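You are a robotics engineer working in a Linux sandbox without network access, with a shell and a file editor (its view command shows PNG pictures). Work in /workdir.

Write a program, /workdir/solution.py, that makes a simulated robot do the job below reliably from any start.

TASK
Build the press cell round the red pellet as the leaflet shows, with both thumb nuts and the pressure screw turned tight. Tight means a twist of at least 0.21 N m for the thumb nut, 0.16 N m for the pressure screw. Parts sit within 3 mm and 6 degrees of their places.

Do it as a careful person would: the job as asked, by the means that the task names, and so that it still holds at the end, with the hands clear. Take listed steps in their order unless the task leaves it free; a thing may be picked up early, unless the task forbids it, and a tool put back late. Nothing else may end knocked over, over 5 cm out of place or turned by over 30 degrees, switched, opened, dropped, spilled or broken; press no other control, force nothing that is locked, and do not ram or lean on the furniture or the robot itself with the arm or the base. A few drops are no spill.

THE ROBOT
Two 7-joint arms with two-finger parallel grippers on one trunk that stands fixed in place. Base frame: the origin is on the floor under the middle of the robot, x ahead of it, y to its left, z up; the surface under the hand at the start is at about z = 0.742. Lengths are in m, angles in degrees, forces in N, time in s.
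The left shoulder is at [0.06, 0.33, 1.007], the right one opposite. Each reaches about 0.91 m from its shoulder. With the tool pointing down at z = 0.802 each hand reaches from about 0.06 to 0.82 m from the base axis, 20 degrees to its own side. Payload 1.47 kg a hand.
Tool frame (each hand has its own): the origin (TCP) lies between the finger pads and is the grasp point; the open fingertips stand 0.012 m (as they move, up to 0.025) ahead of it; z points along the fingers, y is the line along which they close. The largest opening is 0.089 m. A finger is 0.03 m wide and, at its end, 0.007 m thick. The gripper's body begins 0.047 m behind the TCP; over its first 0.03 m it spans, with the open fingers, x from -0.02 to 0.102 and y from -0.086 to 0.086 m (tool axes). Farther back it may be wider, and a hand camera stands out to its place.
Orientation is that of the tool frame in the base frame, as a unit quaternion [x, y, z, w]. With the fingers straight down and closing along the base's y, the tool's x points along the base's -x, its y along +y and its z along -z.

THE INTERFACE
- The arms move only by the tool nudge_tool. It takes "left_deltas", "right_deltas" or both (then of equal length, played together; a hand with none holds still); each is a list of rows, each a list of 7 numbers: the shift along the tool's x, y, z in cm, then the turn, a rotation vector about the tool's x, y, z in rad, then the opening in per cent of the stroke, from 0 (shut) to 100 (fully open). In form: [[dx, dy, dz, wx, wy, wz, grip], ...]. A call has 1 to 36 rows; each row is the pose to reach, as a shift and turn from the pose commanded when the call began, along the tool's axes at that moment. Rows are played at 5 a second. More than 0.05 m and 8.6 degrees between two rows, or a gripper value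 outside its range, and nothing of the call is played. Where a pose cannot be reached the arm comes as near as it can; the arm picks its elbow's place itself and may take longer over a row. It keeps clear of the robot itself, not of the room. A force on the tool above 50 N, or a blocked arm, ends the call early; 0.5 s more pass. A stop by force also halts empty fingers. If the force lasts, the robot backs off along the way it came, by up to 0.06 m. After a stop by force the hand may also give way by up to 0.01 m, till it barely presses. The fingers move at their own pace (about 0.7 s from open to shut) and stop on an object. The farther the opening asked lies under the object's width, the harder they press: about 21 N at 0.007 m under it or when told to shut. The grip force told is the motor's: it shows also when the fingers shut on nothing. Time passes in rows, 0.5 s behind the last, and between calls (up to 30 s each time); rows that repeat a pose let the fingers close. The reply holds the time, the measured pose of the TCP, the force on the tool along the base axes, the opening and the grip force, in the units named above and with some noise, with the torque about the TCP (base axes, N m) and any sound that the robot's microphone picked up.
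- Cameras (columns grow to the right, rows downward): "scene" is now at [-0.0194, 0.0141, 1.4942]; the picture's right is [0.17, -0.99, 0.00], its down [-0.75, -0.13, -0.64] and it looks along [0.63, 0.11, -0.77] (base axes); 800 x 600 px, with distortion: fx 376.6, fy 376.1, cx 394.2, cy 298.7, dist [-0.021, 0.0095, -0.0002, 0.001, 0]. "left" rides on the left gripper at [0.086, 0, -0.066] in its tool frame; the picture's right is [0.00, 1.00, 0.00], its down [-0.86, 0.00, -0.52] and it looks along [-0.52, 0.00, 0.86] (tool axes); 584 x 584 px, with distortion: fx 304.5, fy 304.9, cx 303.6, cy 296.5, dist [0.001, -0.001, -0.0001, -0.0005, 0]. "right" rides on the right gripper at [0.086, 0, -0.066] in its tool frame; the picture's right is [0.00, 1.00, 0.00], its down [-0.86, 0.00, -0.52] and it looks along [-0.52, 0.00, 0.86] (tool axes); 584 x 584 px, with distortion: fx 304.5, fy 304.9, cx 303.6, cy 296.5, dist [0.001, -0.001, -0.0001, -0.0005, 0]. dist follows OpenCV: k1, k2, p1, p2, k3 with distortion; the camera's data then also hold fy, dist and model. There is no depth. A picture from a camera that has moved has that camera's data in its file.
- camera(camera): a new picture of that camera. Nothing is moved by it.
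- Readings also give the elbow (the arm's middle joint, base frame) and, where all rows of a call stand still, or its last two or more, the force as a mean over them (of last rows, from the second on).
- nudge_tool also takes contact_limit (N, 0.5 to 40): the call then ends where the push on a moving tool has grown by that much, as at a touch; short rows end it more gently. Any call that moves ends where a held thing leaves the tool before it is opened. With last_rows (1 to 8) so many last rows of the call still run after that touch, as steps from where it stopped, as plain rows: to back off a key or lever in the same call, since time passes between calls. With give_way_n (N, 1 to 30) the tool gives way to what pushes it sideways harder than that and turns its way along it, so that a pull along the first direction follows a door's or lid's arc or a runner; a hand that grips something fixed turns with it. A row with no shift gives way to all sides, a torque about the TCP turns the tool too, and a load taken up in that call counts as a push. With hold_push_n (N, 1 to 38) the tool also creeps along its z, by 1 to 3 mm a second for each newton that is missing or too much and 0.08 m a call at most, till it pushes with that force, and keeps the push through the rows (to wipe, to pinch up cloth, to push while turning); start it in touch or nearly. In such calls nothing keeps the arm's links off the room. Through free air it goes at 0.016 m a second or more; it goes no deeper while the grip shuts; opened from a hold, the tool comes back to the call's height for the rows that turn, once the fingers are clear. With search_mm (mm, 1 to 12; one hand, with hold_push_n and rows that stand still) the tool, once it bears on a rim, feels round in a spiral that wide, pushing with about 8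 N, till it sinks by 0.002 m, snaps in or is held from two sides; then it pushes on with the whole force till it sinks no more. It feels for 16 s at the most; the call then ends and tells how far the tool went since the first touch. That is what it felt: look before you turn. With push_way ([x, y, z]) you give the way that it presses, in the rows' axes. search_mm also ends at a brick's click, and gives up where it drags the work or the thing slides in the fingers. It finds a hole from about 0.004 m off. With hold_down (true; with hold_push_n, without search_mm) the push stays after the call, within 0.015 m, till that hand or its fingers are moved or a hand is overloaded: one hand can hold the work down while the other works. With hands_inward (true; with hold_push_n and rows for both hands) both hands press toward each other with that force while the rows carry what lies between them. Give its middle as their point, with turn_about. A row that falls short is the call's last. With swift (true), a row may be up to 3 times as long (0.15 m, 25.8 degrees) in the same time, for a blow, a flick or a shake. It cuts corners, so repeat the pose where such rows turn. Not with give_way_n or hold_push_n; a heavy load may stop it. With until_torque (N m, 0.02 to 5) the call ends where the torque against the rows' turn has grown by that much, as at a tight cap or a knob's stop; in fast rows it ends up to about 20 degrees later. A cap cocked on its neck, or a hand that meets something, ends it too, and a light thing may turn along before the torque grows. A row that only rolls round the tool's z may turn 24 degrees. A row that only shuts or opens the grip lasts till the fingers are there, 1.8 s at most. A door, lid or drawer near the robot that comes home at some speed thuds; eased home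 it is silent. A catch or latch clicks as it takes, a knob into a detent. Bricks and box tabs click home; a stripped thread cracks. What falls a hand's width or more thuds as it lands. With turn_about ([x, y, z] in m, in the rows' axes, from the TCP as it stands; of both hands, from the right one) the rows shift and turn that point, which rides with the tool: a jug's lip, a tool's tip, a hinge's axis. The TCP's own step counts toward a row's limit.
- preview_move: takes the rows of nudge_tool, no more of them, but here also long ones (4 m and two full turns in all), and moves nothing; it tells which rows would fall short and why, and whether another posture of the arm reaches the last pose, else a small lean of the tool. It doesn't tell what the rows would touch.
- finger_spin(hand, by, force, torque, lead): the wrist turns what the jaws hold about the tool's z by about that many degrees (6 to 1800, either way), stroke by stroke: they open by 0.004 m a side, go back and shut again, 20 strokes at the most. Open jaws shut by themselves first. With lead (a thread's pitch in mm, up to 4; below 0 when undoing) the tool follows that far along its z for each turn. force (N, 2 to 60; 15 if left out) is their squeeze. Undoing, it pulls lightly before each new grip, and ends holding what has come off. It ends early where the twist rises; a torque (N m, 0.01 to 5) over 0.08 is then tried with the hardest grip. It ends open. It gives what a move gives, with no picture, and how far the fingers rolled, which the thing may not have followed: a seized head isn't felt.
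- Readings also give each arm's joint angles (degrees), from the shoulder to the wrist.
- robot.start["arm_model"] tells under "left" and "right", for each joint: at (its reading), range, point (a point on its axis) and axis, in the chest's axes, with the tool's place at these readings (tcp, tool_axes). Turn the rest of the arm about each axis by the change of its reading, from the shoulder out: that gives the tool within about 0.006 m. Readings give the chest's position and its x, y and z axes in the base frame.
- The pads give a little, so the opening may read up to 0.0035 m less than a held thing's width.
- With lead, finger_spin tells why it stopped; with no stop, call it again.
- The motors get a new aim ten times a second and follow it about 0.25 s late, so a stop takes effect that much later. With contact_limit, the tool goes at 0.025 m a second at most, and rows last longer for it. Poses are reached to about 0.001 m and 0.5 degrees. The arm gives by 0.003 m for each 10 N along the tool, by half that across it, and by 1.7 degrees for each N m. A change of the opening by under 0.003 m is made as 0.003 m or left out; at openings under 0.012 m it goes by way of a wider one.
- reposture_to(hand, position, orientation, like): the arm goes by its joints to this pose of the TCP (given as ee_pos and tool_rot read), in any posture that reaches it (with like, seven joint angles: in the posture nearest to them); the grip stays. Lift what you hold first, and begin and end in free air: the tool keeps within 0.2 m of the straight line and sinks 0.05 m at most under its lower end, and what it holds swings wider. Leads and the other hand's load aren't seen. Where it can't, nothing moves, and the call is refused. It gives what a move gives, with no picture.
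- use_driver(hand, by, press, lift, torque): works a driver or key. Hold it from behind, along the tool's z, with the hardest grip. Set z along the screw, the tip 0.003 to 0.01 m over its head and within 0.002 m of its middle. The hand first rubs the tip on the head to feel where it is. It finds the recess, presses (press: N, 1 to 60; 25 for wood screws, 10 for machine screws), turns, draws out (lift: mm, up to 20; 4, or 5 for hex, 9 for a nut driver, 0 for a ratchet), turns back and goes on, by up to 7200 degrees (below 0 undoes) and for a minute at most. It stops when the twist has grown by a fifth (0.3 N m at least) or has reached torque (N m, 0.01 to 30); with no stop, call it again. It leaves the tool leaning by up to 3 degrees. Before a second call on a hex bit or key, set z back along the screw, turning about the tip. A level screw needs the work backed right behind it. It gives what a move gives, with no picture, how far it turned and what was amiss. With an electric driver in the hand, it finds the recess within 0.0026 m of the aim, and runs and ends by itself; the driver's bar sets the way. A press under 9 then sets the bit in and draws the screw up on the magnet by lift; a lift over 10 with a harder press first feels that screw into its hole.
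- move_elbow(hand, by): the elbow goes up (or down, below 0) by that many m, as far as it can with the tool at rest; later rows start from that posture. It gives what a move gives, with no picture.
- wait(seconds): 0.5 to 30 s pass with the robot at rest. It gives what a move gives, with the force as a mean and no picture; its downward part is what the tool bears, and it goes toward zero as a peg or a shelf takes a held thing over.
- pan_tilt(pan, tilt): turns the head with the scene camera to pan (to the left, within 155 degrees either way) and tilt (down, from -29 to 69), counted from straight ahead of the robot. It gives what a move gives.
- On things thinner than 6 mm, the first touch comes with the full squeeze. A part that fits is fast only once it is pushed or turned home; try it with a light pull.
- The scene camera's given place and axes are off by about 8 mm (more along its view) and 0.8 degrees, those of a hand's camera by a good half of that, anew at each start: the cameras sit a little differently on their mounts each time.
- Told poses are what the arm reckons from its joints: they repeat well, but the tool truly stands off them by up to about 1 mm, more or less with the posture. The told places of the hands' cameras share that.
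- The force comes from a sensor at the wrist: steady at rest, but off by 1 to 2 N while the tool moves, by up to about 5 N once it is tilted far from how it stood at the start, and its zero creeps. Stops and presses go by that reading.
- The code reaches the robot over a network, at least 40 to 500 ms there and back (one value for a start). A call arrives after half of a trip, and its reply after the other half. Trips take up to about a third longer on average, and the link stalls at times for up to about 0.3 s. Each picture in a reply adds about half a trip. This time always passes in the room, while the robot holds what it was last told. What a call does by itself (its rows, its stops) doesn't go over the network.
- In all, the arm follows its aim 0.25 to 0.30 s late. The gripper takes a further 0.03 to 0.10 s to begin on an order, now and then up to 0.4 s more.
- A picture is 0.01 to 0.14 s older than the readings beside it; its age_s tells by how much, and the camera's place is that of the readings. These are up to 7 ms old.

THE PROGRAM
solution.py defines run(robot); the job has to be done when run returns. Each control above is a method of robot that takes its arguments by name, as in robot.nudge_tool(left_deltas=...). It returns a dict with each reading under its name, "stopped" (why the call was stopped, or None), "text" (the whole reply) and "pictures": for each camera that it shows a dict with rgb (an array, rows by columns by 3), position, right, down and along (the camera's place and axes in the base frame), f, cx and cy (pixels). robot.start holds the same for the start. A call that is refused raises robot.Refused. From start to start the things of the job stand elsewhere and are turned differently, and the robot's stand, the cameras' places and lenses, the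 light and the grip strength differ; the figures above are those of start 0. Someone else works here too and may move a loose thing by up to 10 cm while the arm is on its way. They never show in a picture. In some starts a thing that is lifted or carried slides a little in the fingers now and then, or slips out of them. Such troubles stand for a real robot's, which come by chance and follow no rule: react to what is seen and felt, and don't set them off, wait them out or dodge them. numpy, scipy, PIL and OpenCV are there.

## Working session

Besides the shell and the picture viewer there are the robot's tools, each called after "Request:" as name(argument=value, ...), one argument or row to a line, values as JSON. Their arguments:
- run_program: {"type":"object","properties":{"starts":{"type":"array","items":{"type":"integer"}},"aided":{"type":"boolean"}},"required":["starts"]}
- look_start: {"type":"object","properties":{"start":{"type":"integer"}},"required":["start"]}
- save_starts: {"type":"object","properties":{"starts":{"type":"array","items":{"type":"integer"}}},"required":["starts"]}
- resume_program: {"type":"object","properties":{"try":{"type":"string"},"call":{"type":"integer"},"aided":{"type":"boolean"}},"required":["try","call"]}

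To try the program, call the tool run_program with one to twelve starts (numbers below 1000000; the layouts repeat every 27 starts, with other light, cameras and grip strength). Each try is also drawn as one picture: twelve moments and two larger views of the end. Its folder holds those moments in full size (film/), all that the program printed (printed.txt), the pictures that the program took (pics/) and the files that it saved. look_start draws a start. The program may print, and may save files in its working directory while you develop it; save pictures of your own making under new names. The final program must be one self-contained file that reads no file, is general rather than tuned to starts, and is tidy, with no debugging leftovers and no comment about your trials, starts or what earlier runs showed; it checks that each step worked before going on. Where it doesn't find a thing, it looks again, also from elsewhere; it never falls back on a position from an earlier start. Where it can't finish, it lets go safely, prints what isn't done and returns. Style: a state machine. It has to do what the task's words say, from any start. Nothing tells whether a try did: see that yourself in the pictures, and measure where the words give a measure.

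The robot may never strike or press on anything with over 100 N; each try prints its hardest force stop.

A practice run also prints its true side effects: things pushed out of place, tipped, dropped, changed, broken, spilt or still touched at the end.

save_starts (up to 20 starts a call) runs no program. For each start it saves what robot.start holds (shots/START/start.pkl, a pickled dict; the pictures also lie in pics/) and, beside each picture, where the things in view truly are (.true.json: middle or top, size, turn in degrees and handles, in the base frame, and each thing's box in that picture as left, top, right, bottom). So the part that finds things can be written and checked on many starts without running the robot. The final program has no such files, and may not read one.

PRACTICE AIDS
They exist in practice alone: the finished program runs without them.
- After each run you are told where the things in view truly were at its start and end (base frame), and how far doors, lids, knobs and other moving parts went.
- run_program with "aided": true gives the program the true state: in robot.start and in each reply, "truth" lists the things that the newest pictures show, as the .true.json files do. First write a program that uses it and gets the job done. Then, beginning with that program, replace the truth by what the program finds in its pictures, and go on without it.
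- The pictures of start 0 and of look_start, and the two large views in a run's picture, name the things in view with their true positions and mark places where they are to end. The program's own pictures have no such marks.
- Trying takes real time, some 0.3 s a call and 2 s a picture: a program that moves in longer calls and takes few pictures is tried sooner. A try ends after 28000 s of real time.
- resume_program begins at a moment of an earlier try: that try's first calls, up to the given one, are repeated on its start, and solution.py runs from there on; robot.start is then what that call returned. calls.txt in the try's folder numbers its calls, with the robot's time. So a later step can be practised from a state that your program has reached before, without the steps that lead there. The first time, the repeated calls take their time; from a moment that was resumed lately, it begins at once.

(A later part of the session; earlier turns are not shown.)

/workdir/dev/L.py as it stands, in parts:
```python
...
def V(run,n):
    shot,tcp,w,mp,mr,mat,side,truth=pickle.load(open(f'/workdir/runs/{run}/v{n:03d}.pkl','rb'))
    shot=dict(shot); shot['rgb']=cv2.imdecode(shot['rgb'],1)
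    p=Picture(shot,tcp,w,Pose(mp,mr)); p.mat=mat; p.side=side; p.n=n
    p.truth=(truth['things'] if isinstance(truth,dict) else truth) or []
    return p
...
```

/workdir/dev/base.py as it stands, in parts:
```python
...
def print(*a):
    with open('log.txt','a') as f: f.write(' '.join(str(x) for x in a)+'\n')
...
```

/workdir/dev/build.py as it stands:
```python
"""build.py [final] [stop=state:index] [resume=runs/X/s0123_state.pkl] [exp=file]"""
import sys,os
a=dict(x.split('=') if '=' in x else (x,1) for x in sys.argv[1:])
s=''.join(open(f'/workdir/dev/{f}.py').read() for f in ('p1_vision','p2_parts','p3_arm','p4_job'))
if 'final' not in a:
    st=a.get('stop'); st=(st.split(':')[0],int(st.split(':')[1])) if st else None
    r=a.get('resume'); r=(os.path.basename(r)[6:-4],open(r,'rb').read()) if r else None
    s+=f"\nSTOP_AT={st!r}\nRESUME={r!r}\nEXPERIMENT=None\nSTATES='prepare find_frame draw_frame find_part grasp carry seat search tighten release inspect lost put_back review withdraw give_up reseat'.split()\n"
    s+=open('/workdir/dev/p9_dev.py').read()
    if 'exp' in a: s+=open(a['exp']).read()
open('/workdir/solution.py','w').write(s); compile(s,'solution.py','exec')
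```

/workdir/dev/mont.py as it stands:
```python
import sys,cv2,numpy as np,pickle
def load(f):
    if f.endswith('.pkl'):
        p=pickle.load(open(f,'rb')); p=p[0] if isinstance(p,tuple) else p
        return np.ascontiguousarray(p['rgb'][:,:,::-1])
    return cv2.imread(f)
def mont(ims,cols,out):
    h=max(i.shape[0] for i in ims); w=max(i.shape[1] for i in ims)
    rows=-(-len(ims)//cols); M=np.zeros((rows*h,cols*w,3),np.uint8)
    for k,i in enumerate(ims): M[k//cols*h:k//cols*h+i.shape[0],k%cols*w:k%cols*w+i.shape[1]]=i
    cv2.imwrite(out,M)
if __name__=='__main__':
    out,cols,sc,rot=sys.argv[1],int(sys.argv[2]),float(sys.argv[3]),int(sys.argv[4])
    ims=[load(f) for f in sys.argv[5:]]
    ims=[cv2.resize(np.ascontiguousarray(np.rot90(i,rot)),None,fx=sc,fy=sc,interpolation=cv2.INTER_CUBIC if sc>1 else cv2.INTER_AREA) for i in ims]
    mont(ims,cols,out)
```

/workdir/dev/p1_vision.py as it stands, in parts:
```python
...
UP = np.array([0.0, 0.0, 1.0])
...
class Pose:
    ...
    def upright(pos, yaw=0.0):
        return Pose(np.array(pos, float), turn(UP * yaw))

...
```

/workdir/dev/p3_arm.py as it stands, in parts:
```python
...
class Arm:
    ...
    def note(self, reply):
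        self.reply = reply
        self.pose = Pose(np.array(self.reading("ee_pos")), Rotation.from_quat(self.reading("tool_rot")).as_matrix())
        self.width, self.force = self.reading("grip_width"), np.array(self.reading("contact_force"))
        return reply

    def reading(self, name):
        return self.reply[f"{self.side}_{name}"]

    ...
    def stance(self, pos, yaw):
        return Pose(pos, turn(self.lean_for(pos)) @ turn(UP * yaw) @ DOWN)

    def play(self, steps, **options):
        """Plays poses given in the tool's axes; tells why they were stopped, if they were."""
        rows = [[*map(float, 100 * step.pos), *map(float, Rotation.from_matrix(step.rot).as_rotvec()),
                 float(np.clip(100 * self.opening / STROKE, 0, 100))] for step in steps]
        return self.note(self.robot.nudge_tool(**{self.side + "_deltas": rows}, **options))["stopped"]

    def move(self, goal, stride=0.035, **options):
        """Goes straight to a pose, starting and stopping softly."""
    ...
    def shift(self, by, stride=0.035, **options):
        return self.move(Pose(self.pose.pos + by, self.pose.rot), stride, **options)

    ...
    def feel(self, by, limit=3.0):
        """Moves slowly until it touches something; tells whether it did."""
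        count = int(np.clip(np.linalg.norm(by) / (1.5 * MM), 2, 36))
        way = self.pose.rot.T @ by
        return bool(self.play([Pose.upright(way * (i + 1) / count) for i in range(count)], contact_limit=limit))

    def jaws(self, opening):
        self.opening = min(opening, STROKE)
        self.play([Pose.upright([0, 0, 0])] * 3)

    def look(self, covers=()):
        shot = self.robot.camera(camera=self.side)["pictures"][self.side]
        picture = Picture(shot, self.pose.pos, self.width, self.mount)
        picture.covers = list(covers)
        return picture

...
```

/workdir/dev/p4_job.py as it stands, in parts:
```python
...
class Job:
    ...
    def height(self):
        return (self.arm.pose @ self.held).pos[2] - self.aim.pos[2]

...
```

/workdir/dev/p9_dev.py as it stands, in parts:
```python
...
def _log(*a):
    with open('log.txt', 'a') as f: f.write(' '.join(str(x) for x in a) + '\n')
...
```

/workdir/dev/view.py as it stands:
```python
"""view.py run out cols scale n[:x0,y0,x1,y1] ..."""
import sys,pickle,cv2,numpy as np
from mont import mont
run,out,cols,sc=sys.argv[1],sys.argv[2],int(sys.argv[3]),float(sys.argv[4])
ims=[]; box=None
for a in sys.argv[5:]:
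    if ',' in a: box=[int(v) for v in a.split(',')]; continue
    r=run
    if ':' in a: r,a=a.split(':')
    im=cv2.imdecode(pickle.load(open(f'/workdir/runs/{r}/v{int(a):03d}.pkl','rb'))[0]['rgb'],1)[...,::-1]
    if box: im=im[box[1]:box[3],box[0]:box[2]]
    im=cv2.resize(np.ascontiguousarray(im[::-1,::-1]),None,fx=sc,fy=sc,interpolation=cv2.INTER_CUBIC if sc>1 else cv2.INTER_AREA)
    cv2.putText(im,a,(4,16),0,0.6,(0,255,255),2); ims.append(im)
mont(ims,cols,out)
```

```bash
cd /workdir && ls start0 start0/pics runs/008_start0 | head -80; cat start0/pics/000_scene.true.json 2>/dev/null | head -50; cat shots/0/pics/*scene.true.json | python3 -c "
import json,sys
d=json.load(sys.stdin)
t=d['things'] if isinstance(d,dict) else d
for x in t: print(x)
"; tail -60 runs/008_start0/log.txt
```

```text
runs/008_start0:
calls.txt
film
film.png
log.txt
pics
printed.txt
s0000_prepare.pkl
s0016_find_frame.pkl
s0022_draw_frame.pkl
s0034_find_frame.pkl
s0040_find_part.pkl
s0042_grasp.pkl
s0056_carry.pkl
s0062_seat.pkl
s0066_release.pkl
s0068_inspect.pkl
s0072_find_part.pkl
s0075_grasp.pkl
s0088_carry.pkl
s0094_seat.pkl
s0098_release.pkl
s0100_inspect.pkl
s0104_find_part.pkl
s0107_grasp.pkl
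s0120_carry.pkl
s0126_seat.pkl
s0130_release.pkl
s0132_inspect.pkl
s0136_find_part.pkl
s0139_grasp.pkl
s0152_carry.pkl
s0158_seat.pkl
s0162_release.pkl
s0164_inspect.pkl
s0168_find_part.pkl
s0171_grasp.pkl
s0183_carry.pkl
s0189_seat.pkl
s0193_release.pkl
s0195_inspect.pkl
s0199_find_part.pkl
s0202_grasp.pkl
s0215_carry.pkl
s0221_seat.pkl
s0224_release.pkl
s0226_inspect.pkl
s0230_find_part.pkl
s0233_grasp.pkl
s0246_carry.pkl
s0252_seat.pkl
s0256_release.pkl
s0258_inspect.pkl
s0262_find_part.pkl
s0266_grasp.pkl
s0280_carry.pkl
s0285_seat.pkl
s0289_release.pkl
s0291_inspect.pkl
s0295_find_part.pkl
s0297_grasp.pkl
s0311_carry.pkl
s0316_seat.pkl
s0320_release.pkl
s0322_inspect.pkl
s0326_find_part.pkl
s0328_grasp.pkl
s0334_find_part.pkl
s0336_grasp.pkl
s0340_find_part.pkl
s0342_grasp.pkl
s0346_find_part.pkl
s0348_grasp.pkl
s0352_find_part.pkl
s0354_grasp.pkl
s0368_carry.pkl
s0373_seat.pkl
s0377_release.pkl
s0379_inspect.pkl
s0383_find_part.pkl
{'name': 'press cell frame', 'centre': [0.574, 0.082, 0.809], 'size': [0.18, 0.072, 0.134], 'yaw': 172.0, 'tilt': 0, 'foot_top_z': [0.742, 0.876], 'box': [383, 252, 429, 340]}
{'name': 'white insulator', 'centre': [0.57, 0.316, 0.753], 'size': [0.036, 0.036, 0.014], 'yaw': -88.0, 'tilt': 0, 'foot_top_z': [0.746, 0.76], 'box': [309, 290, 324, 304]}
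{'name': 'steel anvil', 'centre': [0.63, 0.379, 0.759], 'size': [0.026, 0.026, 0.027], 'yaw': -88.0, 'tilt': 0, 'foot_top_z': [0.746, 0.773], 'box': [295, 270, 306, 281]}
{'name': 'beige sleeve', 'centre': [0.572, 0.254, 0.763], 'size': [0.034, 0.032, 0.034], 'yaw': -88.0, 'tilt': 0, 'foot_top_z': [0.746, 0.78], 'box': [334, 289, 347, 305]}
{'name': 'blue jacket', 'centre': [0.692, 0.381, 0.758], 'size': [0.038, 0.036, 0.024], 'yaw': -88.0, 'tilt': 0, 'foot_top_z': [0.746, 0.77], 'box': [299, 252, 314, 267]}
{'name': 'red pellet', 'centre': [0.632, 0.317, 0.751], 'size': [0.013, 0.013, 0.01], 'yaw': -88.0, 'tilt': 0, 'foot_top_z': [0.746, 0.756], 'box': [320, 276, 326, 282]}
{'name': 'brass plunger', 'centre': [0.696, 0.257, 0.761], 'size': [0.026, 0.026, 0.031], 'yaw': -88.0, 'tilt': 0, 'foot_top_z': [0.746, 0.777], 'box': [345, 256, 355, 266]}
{'name': 'black insulator', 'centre': [0.568, 0.378, 0.753], 'size': [0.036, 0.036, 0.014], 'yaw': -88.0, 'tilt': 0, 'foot_top_z': [0.746, 0.76], 'box': [286, 287, 301, 301]}
{'name': 'blue bridge', 'centre': [0.71, -0.175, 0.755], 'size': [0.172, 0.032, 0.018], 'yaw': -91.0, 'tilt': 0, 'foot_top_z': [0.746, 0.764], 'box': [477, 270, 543, 289]}
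{'name': 'thick washer', 'centre': [0.649, -0.112, 0.755], 'size': [0.022, 0.021, 0.004], 'yaw': -91.0, 'tilt': 0, 'foot_top_z': [0.753, 0.757], 'box': [481, 290, 490, 297]}
{'name': 'thick washer', 'centre': [0.648, -0.174, 0.755], 'size': [0.022, 0.021, 0.004], 'yaw': -91.0, 'tilt': 0, 'foot_top_z': [0.753, 0.757], 'box': [506, 293, 515, 300]}
{'name': 'thumb nut', 'centre': [0.591, -0.111, 0.753], 'size': [0.028, 0.028, 0.015], 'yaw': 89.0, 'tilt': 0, 'foot_top_z': [0.746, 0.761], 'box': [479, 304, 491, 316]}
{'name': 'thumb nut', 'centre': [0.59, -0.173, 0.753], 'size': [0.028, 0.028, 0.015], 'yaw': 89.0, 'tilt': 0, 'foot_top_z': [0.746, 0.761], 'box': [504, 309, 516, 319]}
{'name': 'pressure screw', 'centre': [0.647, -0.236, 0.771], 'size': [0.034, 0.034, 0.05], 'yaw': 89.0, 'tilt': 0, 'foot_top_z': [0.746, 0.796], 'box': [531, 284, 547, 300]}
{'name': 'white clamp tray', 'centre': [0.65, -0.174, 0.753], 'size': [0.21, 0.2, 0.022], 'yaw': -91.0, 'tilt': 0, 'foot_top_z': [0.742, 0.764], 'box': [466, 265, 555, 336]}
{'name': 'grey piston tray', 'centre': [0.632, 0.317, 0.75], 'size': [0.2, 0.2, 0.016], 'yaw': -88.0, 'tilt': 0, 'foot_top_z': [0.742, 0.758], 'box': [276, 251, 366, 314]}
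  held [ 0.1  0.1 25.5] [-0.  -0.6 -0. ] 
SEAT washer c373 t668
    c374 t670 r 2  [557.2  72.  904.8] yaw-8.8 [0.1 0.4] F [0.5, 0.5, -0.4] Mz 0.04 w 21.7 21.0 j  
    c375 t671 r 2  [557.2  72.  905.1] yaw-8.8 [0.1 0.4] F [0.3, 0.5, -0.1] Mz 0.03 w 21.7 21.0 j  
    c376 t672 r 2  [556.7  72.5 905.3] yaw-9.3 [0.1 0.9] F [0.3, 0.7, 0.2] Mz 0.04 w 21.7 20.8 j  
    c377 t676 r 17 {'contact_limit': 3.0} [556.6  72.8 885.8] yaw-9.3 [0.1 0.9] F [0.4, 0.3, 0.6] Mz 0.05 w 21.7 20.6 j [25, 40, 20, 76, -13, 67, -125] stopped in row 15 (right hand): the force on the tool changed by as much as was asked; the commanded pose now lies on the row's line, as far along as the tool got
      | stopped in row 15 (right hand): the force on the tool changed by as much as was asked; the commanded pose now lies on the row's line, as far along as the tool got
  held [ 0.1  0.1 25.5] [-0.  -0.6 -0. ] height 118.8
RELEASE washer c377 t676
    c378 t677 r 3  [556.6  72.8 885.8] yaw-9.3 [0.1 0.9] F [0.3, 0.4, 0.1] Mz 0.04 w 33.5 0.0 j  
    c379 t679 r 3  [556.1  72.3 911.1] yaw-9.3 [0.1 0.8] F [0.3, 0.7, -0.2] Mz 0.04 w 33.5 0.0 j  
INSPECT washer c379 t679
    c380 t682 r 11  [556.5  72.2 930.8] yaw-69.4 [0.3 0.2] F [0.6, 0.8, -0.3] Mz 0.04 w 69.8 0.0 j [32, 36, 11, 73, -6, 72, -68] 
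    pic 94 (c381)
    c382 t685 r 11  [556.1  72.8 930.8] yaw-8.9 [-0.  -0.3] F [0.3, 0.8, 0.2] Mz 0.03 w 69.8 0.0 j [25, 37, 21, 73, -14, 72, -125] 
    pic 95 (c383)
  FIT washer [94, 95] [556.2  73.1 859.9] yaw-9.3 tilt0.3 d [ 0.1  0.2 -0.5] [0. 0. 0.] score 0.75 share 0.50
  fitted washer [ 70.    0.9 118.4]
FIND_PART thumb nut c383 t685
    c384 t687 r 1  [555.9  72.6 934.9] yaw-9.1 [-0.2  0.2] F [0.4, 0.6, 0.3] Mz 0.04 w 88.7 0.0 j  
    c385 t689 r 7  [ 591.3 -110.3  935. ] yaw-37.4 [0.  0.1] F [0.4, 0.3, 0.0] Mz 0.03 w 88.3 0.1 j  
    pic 96 (c386)
  SPOT pressure screw [[646, -235]]
  SPOT thumb nut [[591, -110], [589, -172]]
GRASP thumb nut c386 t689
    c387 t692 r 4  [ 591.5 -109.7  860.3] yaw-16.4 [-0.1 -0.5] F [0.5, 0.8, 0.8] Mz 0.04 w 88.7 0.2 j  
    pic 97 (c388)
    c389 t695 r 11  [ 589.9 -110.9  860.2] yaw-76.7 [0.2 0. ] F [-0.3, 1.0, 0.2] Mz 0.05 w 88.7 0.1 j [17, 26, 6, 100, -3, 54, -79] 
    pic 98 (c390)
  FIT thumb nut [97, 98] [ 591.1 -109.8  745.9] yaw0.0 tilt0.0 d [0.5 0.5 0.2] [0. 0. 0.] score 0.78 share 1.00
    c391 t697 r 3  [ 591.5 -109.5  793.1] yaw-76.6 [0.1 0.5] F [0.4, 0.7, 0.2] Mz 0.04 w 39.1 0.0 j  
    c392 t698 r 2  [ 590.6 -109.6  792.8] yaw-76.6 [-0.3 -0.2] F [0.3, 0.4, 0.2] Mz 0.03 w 39.1 0.0 j  
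    c393 t699 r 2  [ 591.  -110.6  793.8] yaw-76.1 [ 0.3 -0.1] F [0.2, 0.7, -0.1] Mz 0.04 w 39.1 0.0 j  
    c394 t702 r 11 {'contact_limit': 3.0} [ 591.4 -110.9  775.5] yaw-76.1 [ 0.3 -0.1] F [-0.2, 0.5, -0.2] Mz 0.03 w 39.1 0.0 j [17, 34, 6, 103, -5, 43, -78] 
    c395 t703 r 1  [ 591.3 -109.9  775.7] yaw-76.6 [-0.4 -0.1] F [0.2, 0.2, 0.0] Mz 0.04 w 39.1 0.1 j  
    c396 t704 r 2  [ 590.7 -109.5  775.5] yaw-76.6 [ 0.3 -0.1] F [0.5, 0.5, 0.2] Mz 0.03 w 39.1 0.1 j  
    c397 t706 r 2  [ 590.7 -109.6  775.4] yaw-76.6 [ 0.3 -0.1] F [0.4, 0.4, 0.3] Mz 0.04 w 39.1 0.1 j  
    c398 t707 r 3  [ 590.7 -109.6  775.5] yaw-76.6 [0.  0.4] F [0.1, 0.3, 0.5] Mz 0.03 w 26.7 21.6 j  
    c399 t709 r 4  [ 590.7 -110.   806. ] yaw-76.6 [0.  0.4] F [0.4, 0.7, -0.5] Mz 0.03 w 26.7 21.0 j  
  held [-0.4  0.  29.6] [ 0.  -0.1  0. ] 
CARRY thumb nut c399 t709
    c400 t711 r 6  [ 589.7 -109.8  944.6] yaw-76.6 [-0.2 -0. ] F [0.5, 0.8, -0.2] Mz 0.05 w 26.7 20.5 j  
    c401 t714 r 9  [431.3   9.3 945.6] yaw-77.7 [-0.2 -0.1] F [0.6, 0.5, -0.6] Mz 0.04 w 26.7 20.6 j [27, 8, 16, 112, -3, 61, -58] 
    pic 99 (c402)
    c403 t717 r 11  [432.1   9.5 944.3] yaw-17.5 [ 0.3 -0.2] F [0.4, 0.3, -0.5] Mz 0.04 w 26.7 20.9 j [23, 8, 20, 112, -3, 60, -118] 
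    pic 100 (c404)
  FIT thumb nut [100] [432.9   9.5 914.3] yaw-17.6 tilt0.4 d [ 0.4  0.  -0.4] [ 0.  -0.1 -0. ] score 0.70 share 0.79
  FIT frame [99, 100] [493.8  41.4 742.9] yaw26.9 tilt0.0 d [0.  0.5 1.4] [0.  0.  0.3] score 0.41 share 0.74
  FIT other [99, 100] [431.4   9.7 742.9] yaw26.9 tilt0.0 d [0. 0. 0.] [0. 0. 0.] score 0.00 share 0.00
  held [-0.7  0.  30. ] [-0.  -0.2  0. ] 
SEAT thumb nut c404 t717
    c405 t719 r 2  [430.1   9.9 911.2] yaw-17.6 [0.1 0.1] F [0.1, 0.6, 0.0] Mz 0.05 w 26.7 20.9 j  
    c406 t720 r 2  [431.4   9.8 910.9] yaw-17.6 [-0.   0.6] F [0.3, 0.3, -0.6] Mz 0.04 w 26.7 22.0 j  
    c407 t721 r 2  [430.  10. 911.] yaw-17.1 [0.1 0.1] F [0.4, 0.5, -0.4] Mz 0.03 w 26.7 21.2 j  
    c408 t723 r 6 {'contact_limit': 3.0} [430.3  10.1 902. ] yaw-17.1 [0.1 0.1] F [0.1, 0.5, -0.5] Mz 0.04 w 26.7 21.2 j  
  held [-0.7  0.  30. ] [-0.  -0.2  0. ] height 129.1
TIGHTEN thumb nut c408 t723
GIVE_UP thumb nut c408 t723 not written
  held [-0.7  0.  30. ] [-0.  -0.2  0. ] 
END 408 calls 100 pics t 723.0 cpu 15
```

View /workdir/start0/pics/000_scene.png

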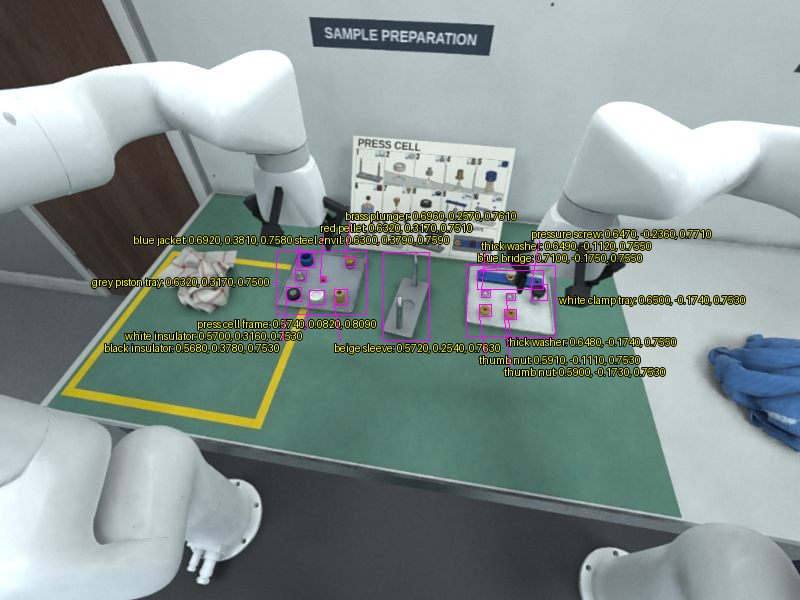

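```bash
cd /workdir && ls pics runs/002_start1 runs/002_start1/pics runs/004_start0 runs/005_start0 | head -120; cat runs/008_start0/printed.txt | head -30
```

```text
pics:
m.png

runs/002_start1:
pics

runs/002_start1/pics:
000_left.json
000_left.png
000_right.json
000_right.png
000_scene.json
000_scene.png

runs/004_start0:
calls.txt
ctray0.pkl
ctray1.pkl
ctray2.pkl
ctray3.pkl
ctraytop.pkl
film
film.png
frame0.pkl
frame1.pkl
frame2.pkl
leaf0.pkl
leaf1.pkl
leaf2.pkl
leaf3.pkl
leaf4.pkl
leaf5.pkl
pics
printed.txt
solution.py
tray0.pkl
tray1.pkl
tray2.pkl
traytop.pkl
traytop2.pkl

runs/005_start0:
calls.txt
film
film.png
frame0.pkl
frame00.pkl
frame1.pkl
leaf0.pkl
leaf1.pkl
leaf2.pkl
pics
printed.txt
solution.py
tray0.pkl
tray1.pkl
tray2.pkl
tray3.pkl
tray4.pkl
Stopped: not written
Not done: thumb nut, thumb nut, pressure screw
```

```bash
cd /workdir && ls runs/005_start0/pics runs/004_start0/pics; python3 -c "
import pickle
for r in ('004','005'):
  for i in range(3):
    d=pickle.load(open(f'runs/{r}_start0/leaf{i}.pkl','rb')); print(type(d), list(d.keys()) if isinstance(d,dict) else len(d))
"
```

```text
runs/004_start0/pics:
000_left.json
000_left.png
000_right.json
000_right.png
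000_scene.json
000_scene.png
004_left.json
004_left.png
006_left.json
006_left.png
008_left.json
008_left.png
011_left.json
011_left.png
013_left.json
013_left.png
015_left.json
015_left.png
020_left.json
020_left.png
022_left.json
022_left.png
024_left.json
024_left.png
028_left.json
028_left.png
030_left.json
030_left.png
034_left.json
034_left.png
037_left.json
037_left.png
039_left.json
039_left.png
045_right.json
045_right.png
048_right.json
048_right.png
050_right.json
050_right.png
052_right.json
052_right.png
056_right.json
056_right.png

runs/005_start0/pics:
000_left.json
000_left.png
000_right.json
000_right.png
000_scene.json
000_scene.png
004_right.json
004_right.png
006_right.json
006_right.png
008_right.json
008_right.png
013_left.json
013_left.png
016_left.json
016_left.png
018_left.json
018_left.png
020_left.json
020_left.png
023_left.json
023_left.png
027_left.json
027_left.png
029_left.json
029_left.png
033_left.json
033_left.png
<class 'tuple'> 2
<class 'tuple'> 2
<class 'tuple'> 2
<class 'tuple'> 2
<class 'tuple'> 2
<class 'tuple'> 2
```

```bash
cd /workdir && python3 -c "
import cv2,numpy as np
ims=[cv2.imread(f'runs/005_start0/pics/{n}.png') for n in ('004_right','006_right','008_right')]
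cv2.imwrite('pics/m.png',np.hstack([cv2.resize(i,None,fx=1.1,fy=1.1,interpolation=cv2.INTER_CUBIC) for i in ims]))
"
```

```text
(no output)
```

View /workdir/pics/m.png

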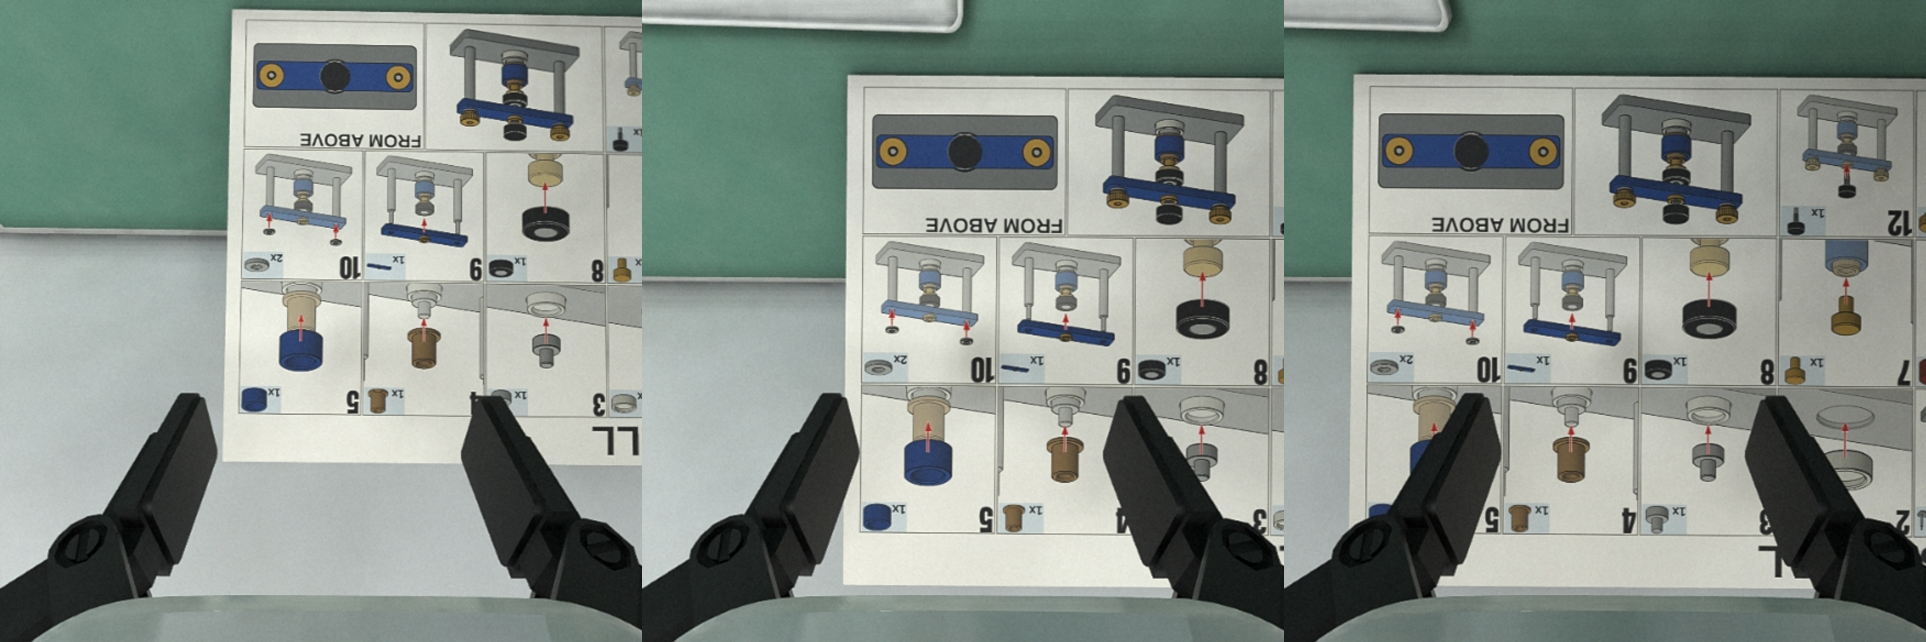

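```bash
cd /workdir && grep -A14 DRAW_FRAME runs/008_start0/log.txt | cut -c1-220; ls runs/008_start0/s04*; cat > dev/e3.py <<'E'
def EXPERIMENT(s):
    arm=s.arms['right']; R=s.robot
    arm.feel(-0.012*UP,3)
    _log('h',s.height())
    for i in range(4):
        r=arm.note(R.finger_spin(hand='right',by=540,force=15,torque=0.27,lead=1.25))
        _log('h',s.height())
        arm.look()
        if 'twist' in r['text'] and 'no stop' not in r['text']: pass
    arm.opening=0.05
    arm.shift(0.04*UP)
    arm.look()
E
python3 dev/build.py resume=runs/008_start0/s0408_tighten.pkl exp=dev/e3.py
```

```text
DRAW_FRAME white insulator c22 t32
    c23 t34 l 3  [502.9  90.7 935. ] yaw61.5 [0.3 0. ] F [0.1, 0.1, 0.0] Mz 0.0 w 49.9 0.0 j  
    pic 10 (c24)
  FIT frame [10] [573.4  82.  740.8] yaw172.3 tilt0.0 d [-0.1 -0.4  0. ] [0.  0.  0.1] score 0.63 share 1.00
    c25 t35 l 1  [504.8  91.9 910.2] yaw61.5 [0.1 0.1] F [-0.1, -0.2, -0.1] Mz 0.0 w 49.9 0.0 j  
    c26 t36 l 2  [503.7  91.1 909.8] yaw62.0 [0.1 0.1] F [0.1, -0.1, 0.0] Mz 0.0 w 49.9 0.0 j  
    c27 t38 l 2  [504.6  91.1 910. ] yaw61.8 [-0.3  0.1] F [0.2, -0.1, -0.1] Mz 0.0 w 49.9 0.0 j  
    c28 t46 l 36 {'contact_limit': 5} [503.6  91.6 835.9] yaw61.8 [-0.3 -0. ] F [-0.2, -0.1, 0.2] Mz -0.01 w 49.9 0.1 j [16, 17, 13, 119, -5, 44, -87] 
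    c29 t47 l 3  [503.9  91.5 835.8] yaw61.8 [-0.3 -0. ] F [1.2, -1.0, 0.2] Mz -0.03 w 14.9 21.0 j  
    c30 t51 l 13  [433.2  92.6 836.9] yaw61.8 [-0.1 -0.2] F [8.0, 0.5, 0.2] Mz 0.01 w 14.9 20.6 j [17, 6, 16, 133, -3, 40, -84] 
    c31 t55 l 16  [427.7   3.8 835.4] yaw61.8 [0.7 0.2] F [3.1, 5.9, 0.0] Mz 0.03 w 14.9 21.3 j [24, 16, 18, 121, -7, 45, -71] 
    c32 t56 l 1  [427.8   3.7 835.4] yaw61.7 [0.7 0.2] F [-0.3, 9.0, 3.2] Mz 0.05 w 14.9 20.7 j  
    c33 t58 l 3  [427.7   3.7 835.4] yaw61.8 [0.7 0.2] F [0.1, 0.0, 0.3] Mz 0.0 w 49.6 0.0 j  
    c34 t60 l 4  [426.   -0.2 935.5] yaw61.4 [-0.7 -0.2] F [0.6, -0.1, 0.2] Mz -0.01 w 49.6 0.0 j  
FIND_FRAME white insulator c34 t60
runs/008_start0/s0404_seat.pkl
runs/008_start0/s0408_give_up.pkl
runs/008_start0/s0408_tighten.pkl
```

Request:
resume_program(
  try="008_start0",
  call=408,
  aided=true,
)

```text
start 0: the program ran to its end; ended at 873 s after 11 calls; force stops 0; side effects: none; picture: runs/012_start0/film.png
truly, at the start (base frame, m): press cell frame middle [0.574, 0.082, 0.809], turned 172.0 degrees; white insulator middle [0.57, 0.316, 0.753], turned -88.0 degrees; steel anvil middle [0.63, 0.379, 0.759], turned -88.0 degrees; beige sleeve middle [0.572, 0.254, 0.763], turned -88.0 degrees; blue jacket middle [0.692, 0.381, 0.758], turned -88.0 degrees; red pellet middle [0.632, 0.317, 0.751], turned -88.0 degrees; brass plunger middle [0.696, 0.257, 0.761], turned -88.0 degrees; black insulator middle [0.568, 0.378, 0.753], turned -88.0 degrees; blue bridge middle [0.71, -0.175, 0.755], turned -91.0 degrees; thick washer middle [0.649, -0.112, 0.755], turned -91.0 degrees; thick washer middle [0.648, -0.174, 0.755], turned -91.0 degrees; thumb nut middle [0.591, -0.111, 0.753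], turned 89.0 degrees; thumb nut middle [0.59, -0.173, 0.753], turned 89.0 degrees; pressure screw middle [0.647, -0.236, 0.771], turned 89.0 degrees; white clamp tray middle [0.65, -0.174, 0.753], turned -91.0 degrees; grey piston tray middle [0.632, 0.317, 0.75], turned -88.0 degrees
truly, at the end (base frame, m): press cell frame middle [0.494, 0.041, 0.809], turned -153.0 degrees; white insulator middle [0.494, 0.041, 0.761], turned -112.0 degrees; steel anvil middle [0.494, 0.041, 0.776], turned 158.0 degrees; beige sleeve middle [0.515, 0.152, 0.756], turned 163.0 degrees; blue jacket middle [0.491, 0.039, 0.784], turned -112.0 degrees; red pellet middle [0.494, 0.04, 0.795], turned -117.0 degrees; brass plunger middle [0.493, 0.041, 0.815], turned -116.0 degrees; black insulator middle [0.493, 0.041, 0.832], turned -127.0 degrees; blue bridge middle [0.493, 0.041, 0.857], turned -153.0 degrees; thick washer middle [0.431, 0.01, 0.862], turned -87.0 degrees; thick washer middle [0.557, 0.072, 0.862], turned -51.0 degrees; thumb nut middle [0.431, 0.01, 0.871], turned 147.0 degrees; thumb nut middle [0.59, -0.173, 0.753], turned 89.0 degrees; pressure screw middle [0.647, -0.236, 0.771], turned 89.0 degrees; grey piston tray middle [0.632, 0.317, 0.75], turned -88.0 degrees; white clamp tray middle [0.65, -0.174, 0.753], turned -91.0 degrees
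```

```bash
cd /workdir && cat runs/012_start0/log.txt | cut -c1-420; cat runs/012_start0/printed.txt
```

```text
    c1 t724 r 8 {'contact_limit': 3} [430.1  10.3 901. ] yaw-17.1 [0.1 0.1] F [-0.5, 0.5, 0.4] Mz 0.04 w 26.7 21.4 j  stopped in row 2 (right hand): touch
h 0.12813906502573547
    c2 t754 r finger_spin {'by': 540, 'force': 15, 'torque': 0.27, 'lead': 1.25} [431.4   9.8 899.4] yaw162.5 [-0.1 -0.5] F [0.5, 0.3, 0.2] Mz 0.03 w 41.5 0.0 j [33, 10, 10, 116, -3, 53, 62] 
      | fingers rolled: 540.0
      | strokes: 4
h 0.12653568506452717
    pic 1 (c3)
    c4 t793 r finger_spin {'by': 540, 'force': 15, 'torque': 0.27, 'lead': 1.25} [431.1  10.2 897.5] yaw162.1 [-0.6 -0.6] F [0.6, 0.1, -0.3] Mz 0.03 w 41.5 0.0 j [30, 11, 13, 116, -4, 54, 64] 
      | fingers rolled: 540.0
      | strokes: 5
h 0.12463417753079886
    pic 2 (c5)
    c6 t832 r finger_spin {'by': 540, 'force': 15, 'torque': 0.27, 'lead': 1.25} [431.   10.4 895.5] yaw161.9 [-1.  -0.6] F [0.8, 0.3, 0.0] Mz 0.03 w 41.5 0.1 j [30, 11, 14, 116, -5, 54, 64] 
      | fingers rolled: 540.0
      | strokes: 5
h 0.12263561674576429
    pic 3 (c7)
    c8 t871 r finger_spin {'by': 540, 'force': 15, 'torque': 0.27, 'lead': 1.25} [431.3  10.2 893.9] yaw162.1 [-1.8 -0.6] F [0.7, 1.0, 0.0] Mz 0.03 w 41.5 0.1 j [30, 12, 14, 115, -6, 54, 65] 
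      | fingers rolled: 540.0
      | strokes: 5
h 0.12104341243167949
    pic 4 (c9)
    c10 t873 r 2  [430.9   9.9 933.3] yaw162.1 [-1.8 -0.6] F [0.6, 0.5, -0.7] Mz 0.02 w 49.6 0.0 j  
    pic 5 (c11)
END 11 calls 5 pics t 872.6 cpu 0
```

```bash
cd /workdir && python3 -c "
exec(open('/workdir/dev/L.py').read())
for n in range(1,6):
    p=V('012_start0',n)
    print([t for t in p.truth if 'nut' in t['name'] or 'frame' in t['name']])
"; python3 dev/view.py 012_start0 pics/m.png 5 1.3 170,200,450,500 1 2 3 4 5
```

```text
[{'name': 'press cell frame', 'centre': [0.494, 0.041, 0.809], 'size': [0.18, 0.072, 0.134], 'yaw': -153.0, 'tilt': 0, 'foot_top_z': [0.742, 0.876]}, {'name': 'thumb nut', 'centre': [0.431, 0.01, 0.877], 'size': [0.028, 0.028, 0.015], 'yaw': -33.0, 'tilt': 0, 'foot_top_z': [0.87, 0.885]}, {'name': 'thumb nut', 'centre': [0.59, -0.173, 0.753], 'size': [0.028, 0.028, 0.015], 'yaw': 89.0, 'tilt': 0, 'foot_top_z': [0.746, 0.761]}]
[{'name': 'press cell frame', 'centre': [0.494, 0.041, 0.809], 'size': [0.18, 0.072, 0.134], 'yaw': -153.0, 'tilt': 0, 'foot_top_z': [0.742, 0.876]}, {'name': 'thumb nut', 'centre': [0.431, 0.01, 0.875], 'size': [0.028, 0.028, 0.015], 'yaw': 147.0, 'tilt': 0, 'foot_top_z': [0.868, 0.883]}, {'name': 'thumb nut', 'centre': [0.59, -0.173, 0.753], 'size': [0.028, 0.028, 0.015], 'yaw': 89.0, 'tilt': 0, 'foot_top_z': [0.746, 0.761]}]
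[{'name': 'press cell frame', 'centre': [0.494, 0.041, 0.809], 'size': [0.18, 0.072, 0.134], 'yaw': -153.0, 'tilt': 0, 'foot_top_z': [0.742, 0.876]}, {'name': 'thumb nut', 'centre': [0.431, 0.01, 0.873], 'size': [0.028, 0.028, 0.015], 'yaw': -33.0, 'tilt': 0, 'foot_top_z': [0.866, 0.881]}, {'name': 'thumb nut', 'centre': [0.59, -0.173, 0.753], 'size': [0.028, 0.028, 0.015], 'yaw': 89.0, 'tilt': 0, 'foot_top_z': [0.746, 0.761]}]
[{'name': 'press cell frame', 'centre': [0.494, 0.041, 0.809], 'size': [0.18, 0.072, 0.134], 'yaw': -153.0, 'tilt': 0, 'foot_top_z': [0.742, 0.876]}, {'name': 'thumb nut', 'centre': [0.431, 0.01, 0.871], 'size': [0.028, 0.028, 0.015], 'yaw': 147.0, 'tilt': 0, 'foot_top_z': [0.864, 0.879]}, {'name': 'thumb nut', 'centre': [0.59, -0.173, 0.753], 'size': [0.028, 0.028, 0.015], 'yaw': 89.0, 'tilt': 0, 'foot_top_z': [0.746, 0.761]}]
[{'name': 'press cell frame', 'centre': [0.494, 0.041, 0.809], 'size': [0.18, 0.072, 0.134], 'yaw': -153.0, 'tilt': 0, 'foot_top_z': [0.742, 0.876]}, {'name': 'thumb nut', 'centre': [0.431, 0.01, 0.871], 'size': [0.028, 0.028, 0.015], 'yaw': 147.0, 'tilt': 0, 'foot_top_z': [0.864, 0.879]}, {'name': 'thumb nut', 'centre': [0.59, -0.173, 0.753], 'size': [0.028, 0.028, 0.015], 'yaw': 89.0, 'tilt': 0, 'foot_top_z': [0.746, 0.761]}]
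```

View /workdir/pics/m.png

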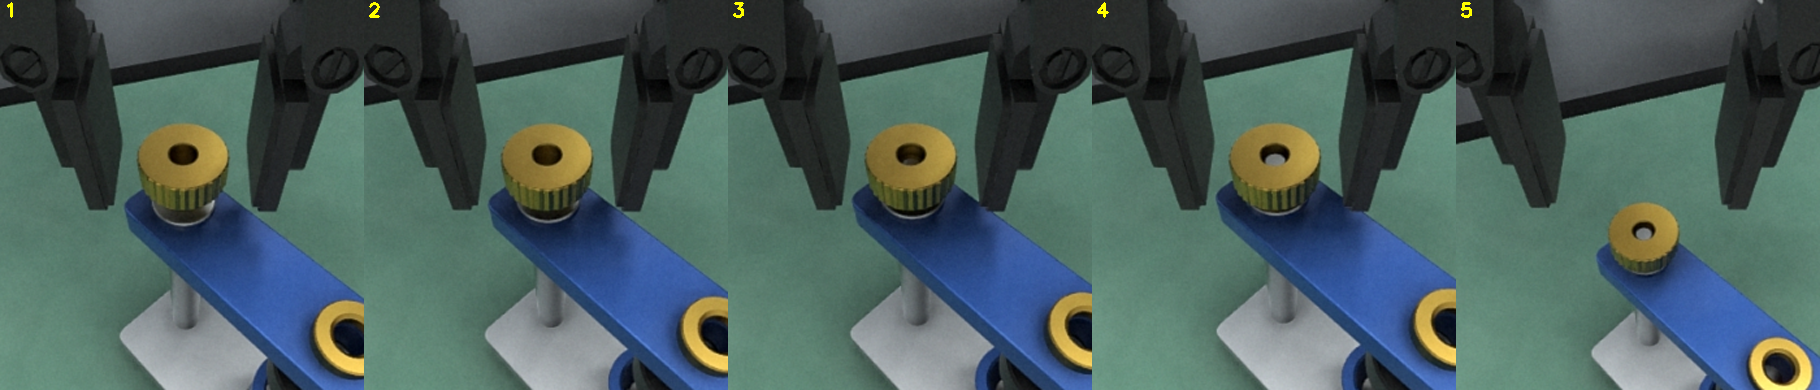

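```bash
cd /workdir && tail -15 runs/012_start0/calls.txt | cut -c1-200; cat > dev/e3.py <<'E'
def EXPERIMENT(s):
    arm=s.arms['right']; R=s.robot
    arm.opening=0.0415
    arm.move(arm.stance(np.array([0.431,0.010,0.894]),arm.yaw))
    for i in range(3):
        r=arm.note(R.finger_spin(hand='right',by=540,force=15,torque=0.27,lead=1.25))
        _log('h',s.height(), {k:v for k,v in r.items() if not k.startswith(('left','right','chest','truth','text','pictures'))})
        arm.look()
    _log(r['text'])
    arm.opening=0.05
    arm.shift(0.04*UP)
    arm.look()
E
python3 dev/build.py resume=runs/008_start0/s0408_tighten.pkl exp=dev/e3.py
```

```text
405 718.6 s nudge_tool
406 719.8 s nudge_tool
407 721.0 s nudge_tool
408 723.0 s nudge_tool
409 724.2 s nudge_tool
410 754.0 s finger_spin
411 754.3 s camera
412 792.9 s finger_spin
413 793.2 s camera
414 832.1 s finger_spin
415 832.4 s camera
416 871.0 s finger_spin
417 871.3 s camera
418 872.6 s nudge_tool
419 872.9 s camera
```

Request:
resume_program(
  try="012_start0",
  call=417,
  aided=true,
)

```text
start 0: the program ran to its end; ended at 973 s after 9 calls; force stops 0; side effects: none; picture: runs/013_start0/film.png
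truly, at the start (base frame, m): press cell frame middle [0.574, 0.082, 0.809], turned 172.0 degrees; white insulator middle [0.57, 0.316, 0.753], turned -88.0 degrees; steel anvil middle [0.63, 0.379, 0.759], turned -88.0 degrees; beige sleeve middle [0.572, 0.254, 0.763], turned -88.0 degrees; blue jacket middle [0.692, 0.381, 0.758], turned -88.0 degrees; red pellet middle [0.632, 0.317, 0.751], turned -88.0 degrees; brass plunger middle [0.696, 0.257, 0.761], turned -88.0 degrees; black insulator middle [0.568, 0.378, 0.753], turned -88.0 degrees; blue bridge middle [0.71, -0.175, 0.755], turned -91.0 degrees; thick washer middle [0.649, -0.112, 0.755], turned -91.0 degrees; thick washer middle [0.648, -0.174, 0.755], turned -91.0 degrees; thumb nut middle [0.591, -0.111, 0.753], turned 89.0 degrees; thumb nut middle [0.59, -0.173, 0.753], turned 89.0 degrees; pressure screw middle [0.647, -0.236, 0.771], turned 89.0 degrees; white clamp tray middle [0.65, -0.174, 0.753], turned -91.0 degrees; grey piston tray middle [0.632, 0.317, 0.75], turned -88.0 degrees
truly, at the end (base frame, m): press cell frame middle [0.493, 0.041, 0.809], turned -153.0 degrees; white insulator middle [0.494, 0.04, 0.761], turned -112.0 degrees; steel anvil middle [0.494, 0.041, 0.776], turned 158.0 degrees; beige sleeve middle [0.515, 0.152, 0.756], turned 163.0 degrees; blue jacket middle [0.491, 0.039, 0.784], turned -112.0 degrees; black insulator middle [0.493, 0.041, 0.832], turned -127.0 degrees; blue bridge middle [0.493, 0.04, 0.857], turned -153.0 degrees; thick washer middle [0.431, 0.009, 0.862], turned -87.0 degrees; thumb nut middle [0.431, 0.009, 0.871], turned 130.0 degrees; thumb nut middle [0.59, -0.173, 0.753], turned 89.0 degrees; pressure screw middle [0.647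, -0.236, 0.771], turned 89.0 degrees; grey piston tray middle [0.632, 0.317, 0.75], turned -88.0 degrees; white clamp tray middle [0.65, -0.174, 0.753], turned -91.0 degrees; towel middle [0.575, 0.632, 0.759], its own corners [[0.536, 0.56, 0.743], [0.499, 0.655, 0.743], [0.546, 0.778, 0.743], [0.709, 0.601, 0.743]], 34% lying open; press cell leaflet middle [0.87, 0.07, 0.875], turned -90.0 degrees
```

```bash
cd /workdir && cat runs/013_start0/log.txt | cut -c1-620; cat runs/013_start0/printed.txt
```

```text
    c1 t872 r 1  [431.3   9.9 894.1] yaw162.1 [-0.1  0.1] F [0.4, 0.5, 0.2] Mz 0.04 w 41.5 0.1 j  
    c2 t885 r finger_spin {'by': 540, 'force': 15, 'torque': 0.27, 'lead': 1.25} [431.5   9.4 893.9] yaw146.6 [0.1 0.2] F [0.4, 0.5, -0.6] Mz 0.03 w 41.5 0.0 j [30, 11, 13, 116, -3, 53, 78] the twist at the wrist rose to the torque asked for
      | fingers rolled: 2.0
      | strokes: 2
      | stopped: the twist at the wrist rose to the torque asked for
h 0.1210436774355782 {'stopped': 'the twist at the wrist rose to the torque asked for', 't': 884.8, 'head pan, tilt': [9.7, 49.9], 'fingers rolled': 2.0, 'strokes': 2}
    pic 1 (c3)
    c4 t959 r finger_spin {'by': 540, 'force': 15, 'torque': 0.27, 'lead': 1.25} [431.2   9.6 890.4] yaw-157.7 [-0.2  0.5] F [0.8, 0.6, -0.3] Mz 0.03 w 41.2 0.0 j [25, 12, 18, 116, -4, 54, 24] the twist at the wrist rose to the torque asked for
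      | fingers rolled: 444.0
      | strokes: 10
      | stopped: the twist at the wrist rose to the torque asked for
h 0.11754967002331607 {'stopped': 'the twist at the wrist rose to the torque asked for', 't': 958.7, 'head pan, tilt': [9.7, 49.9], 'fingers rolled': 444.0, 'strokes': 10}
    pic 2 (c5)
    c6 t971 r finger_spin {'by': 540, 'force': 15, 'torque': 0.27, 'lead': 1.25} [431.2   9.6 890.3] yaw-159.0 [-0.2  0.5] F [0.7, 0.5, -0.1] Mz 0.04 w 41.2 0.0 j [25, 12, 18, 116, -4, 53, 25] the twist at the wrist rose to the torque asked for
      | fingers rolled: 1.0
      | strokes: 2
      | stopped: the twist at the wrist rose to the torque asked for
h 0.1174496728784109 {'stopped': 'the twist at the wrist rose to the torque asked for', 't': 970.8, 'head pan, tilt': [9.7, 49.9], 'fingers rolled': 1.0, 'strokes': 2}
    pic 3 (c7)
t: 970.8
left_ee_pos: [0.461, 0.3299, 0.9695]
left_tool_rot: [-0.705, 0.71, -0.001, -0.002]
left_contact_force: [0.6, 0.2, -0.2]
left_mean force: [0.56, 0.3, -0.25]
left_ft_torque: [-0.04, 0.07, 0.02]
left_grip_width: 0.0701
left_grip_force: 0.1
left_joint angles: [22.7, -14.0, -21.3, 130.1, -5.3, 63.1, -86.0]
left_elbow: [0.0461, 0.3569, 1.303]
right_ee_pos: [0.4312, 0.0096, 0.8903]
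right_tool_rot: [0.983, 0.182, -0.005, 0.001]
right_contact_force: [0.7, 0.5, -0.1]
right_mean force: [0.81, 0.41, -0.15]
right_ft_torque: [-0.09, 0.11, 0.04]
right_grip_width: 0.0412
right_grip_force: 0.0
right_joint angles: [25.0, 12.1, 18.3, 115.7, -4.4, 53.4, 24.7]
right_elbow: [0.153, -0.2679, 1.2829]
chest position: [0.0, 0.0, 1.007]
chest axes: [[1.0, 0.0, 0.0], [0.0, 1.0, 0.0], [0.0, 0.0, 1.0]]
head pan, tilt: [9.7, 49.9]
fingers rolled: 1.0
strokes: 2
stopped: the twist at the wrist rose to the torque asked for
    c8 t973 r 2  [431.1   9.1 931.2] yaw-159.1 [-0.2  0.5] F [0.7, 0.4, -0.2] Mz 0.03 w 50.5 0.0 j  
    pic 4 (c9)
END 9 calls 4 pics t 972.9 cpu 0
```

```bash
cd /workdir && python3 -c "
exec(open('/workdir/dev/L.py').read())
for n in range(1,5):
    p=V('013_start0',n)
    print([(t['centre'],t['yaw'],t['foot_top_z']) for t in p.truth if 'nut' in t['name'] or 'frame' in t['name'] or 'washer' in t['name']])
"; python3 dev/view.py 013_start0 pics/m.png 4 1.3 170,200,450,500 1 2 3 4; ls runs/013_start0; tail -12 runs/013_start0/calls.txt
```

```text
[([0.494, 0.041, 0.809], -153.0, [0.742, 0.876]), ([0.431, 0.01, 0.862], -87.0, [0.86, 0.864]), ([0.431, 0.01, 0.871], 133.0, [0.864, 0.879]), ([0.59, -0.173, 0.753], 89.0, [0.746, 0.761])]
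[([0.493, 0.041, 0.809], -153.0, [0.742, 0.876]), ([0.431, 0.009, 0.862], -87.0, [0.86, 0.864]), ([0.431, 0.009, 0.871], 130.0, [0.864, 0.879]), ([0.59, -0.173, 0.753], 89.0, [0.746, 0.761])]
[([0.493, 0.041, 0.809], -153.0, [0.742, 0.876]), ([0.431, 0.009, 0.862], -87.0, [0.86, 0.864]), ([0.431, 0.009, 0.871], 130.0, [0.864, 0.879]), ([0.59, -0.173, 0.753], 89.0, [0.746, 0.761])]
[([0.493, 0.041, 0.809], -153.0, [0.742, 0.876]), ([0.431, 0.009, 0.862], -87.0, [0.86, 0.864]), ([0.431, 0.009, 0.871], 130.0, [0.864, 0.879]), ([0.59, -0.173, 0.753], 89.0, [0.746, 0.761])]
calls.txt
film
film.png
log.txt
pics
printed.txt
solution.py
v001.pkl
v002.pkl
v003.pkl
v004.pkl
415 832.4 s camera
416 871.0 s finger_spin
417 871.3 s camera
418 872.4 s nudge_tool
419 884.8 s finger_spin
420 885.1 s camera
421 958.7 s finger_spin
422 959.0 s camera
423 970.8 s finger_spin
424 971.1 s camera
425 972.9 s nudge_tool
426 973.2 s camera
```

View /workdir/pics/m.png

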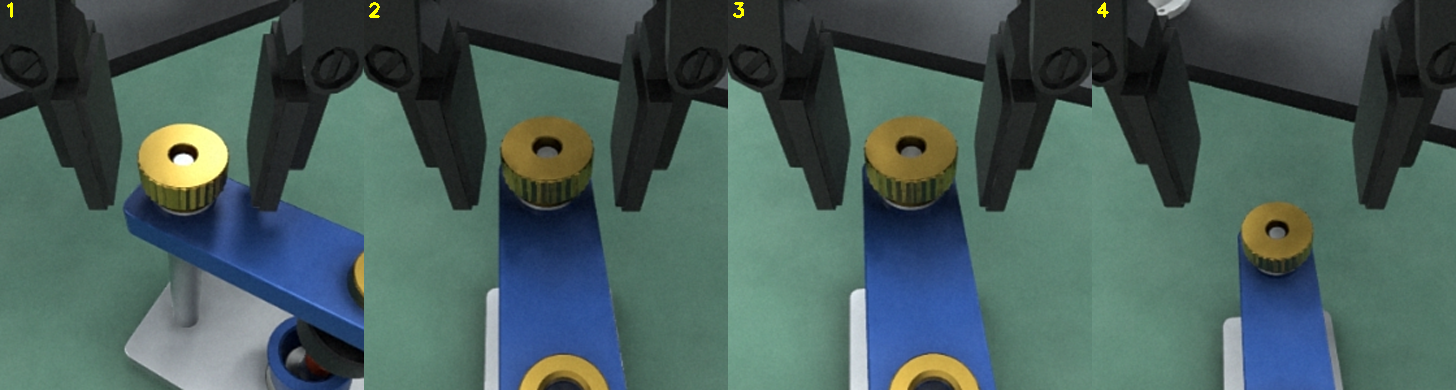

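```bash
cd /workdir && cat > dev/e3.py <<'E'
def EXPERIMENT(s):
    arm=s.arms['right']; R=s.robot
    arm.opening=0.0415
    arm.move(arm.stance(np.array([0.431,0.010,0.894]),arm.yaw))
    arm.jaws(0)
    for i in range(14):
        arm.play([Pose.upright([0,0,0],2)]*3)
        _log('   T',arm.reading('ft_torque'))
    arm.look()
    for i in range(3):
        arm.play([Pose.upright([0,0,0],5*k) for k in (1,2,3,3)])
        _log('   T',arm.reading('ft_torque'))
    arm.look()
    arm.jaws(0.0415)
    r=arm.note(R.finger_spin(hand='right',by=60,force=40,torque=0.5,lead=1.25))
    arm.look()
    r=arm.note(R.finger_spin(hand='right',by=60,force=60,torque=1.0,lead=1.25))
    arm.look()
    arm.opening=0.05
    arm.shift(0.04*UP)
    arm.look()
E
python3 dev/build.py resume=runs/008_start0/s0408_tighten.pkl exp=dev/e3.py
```

```text
(no output)
```

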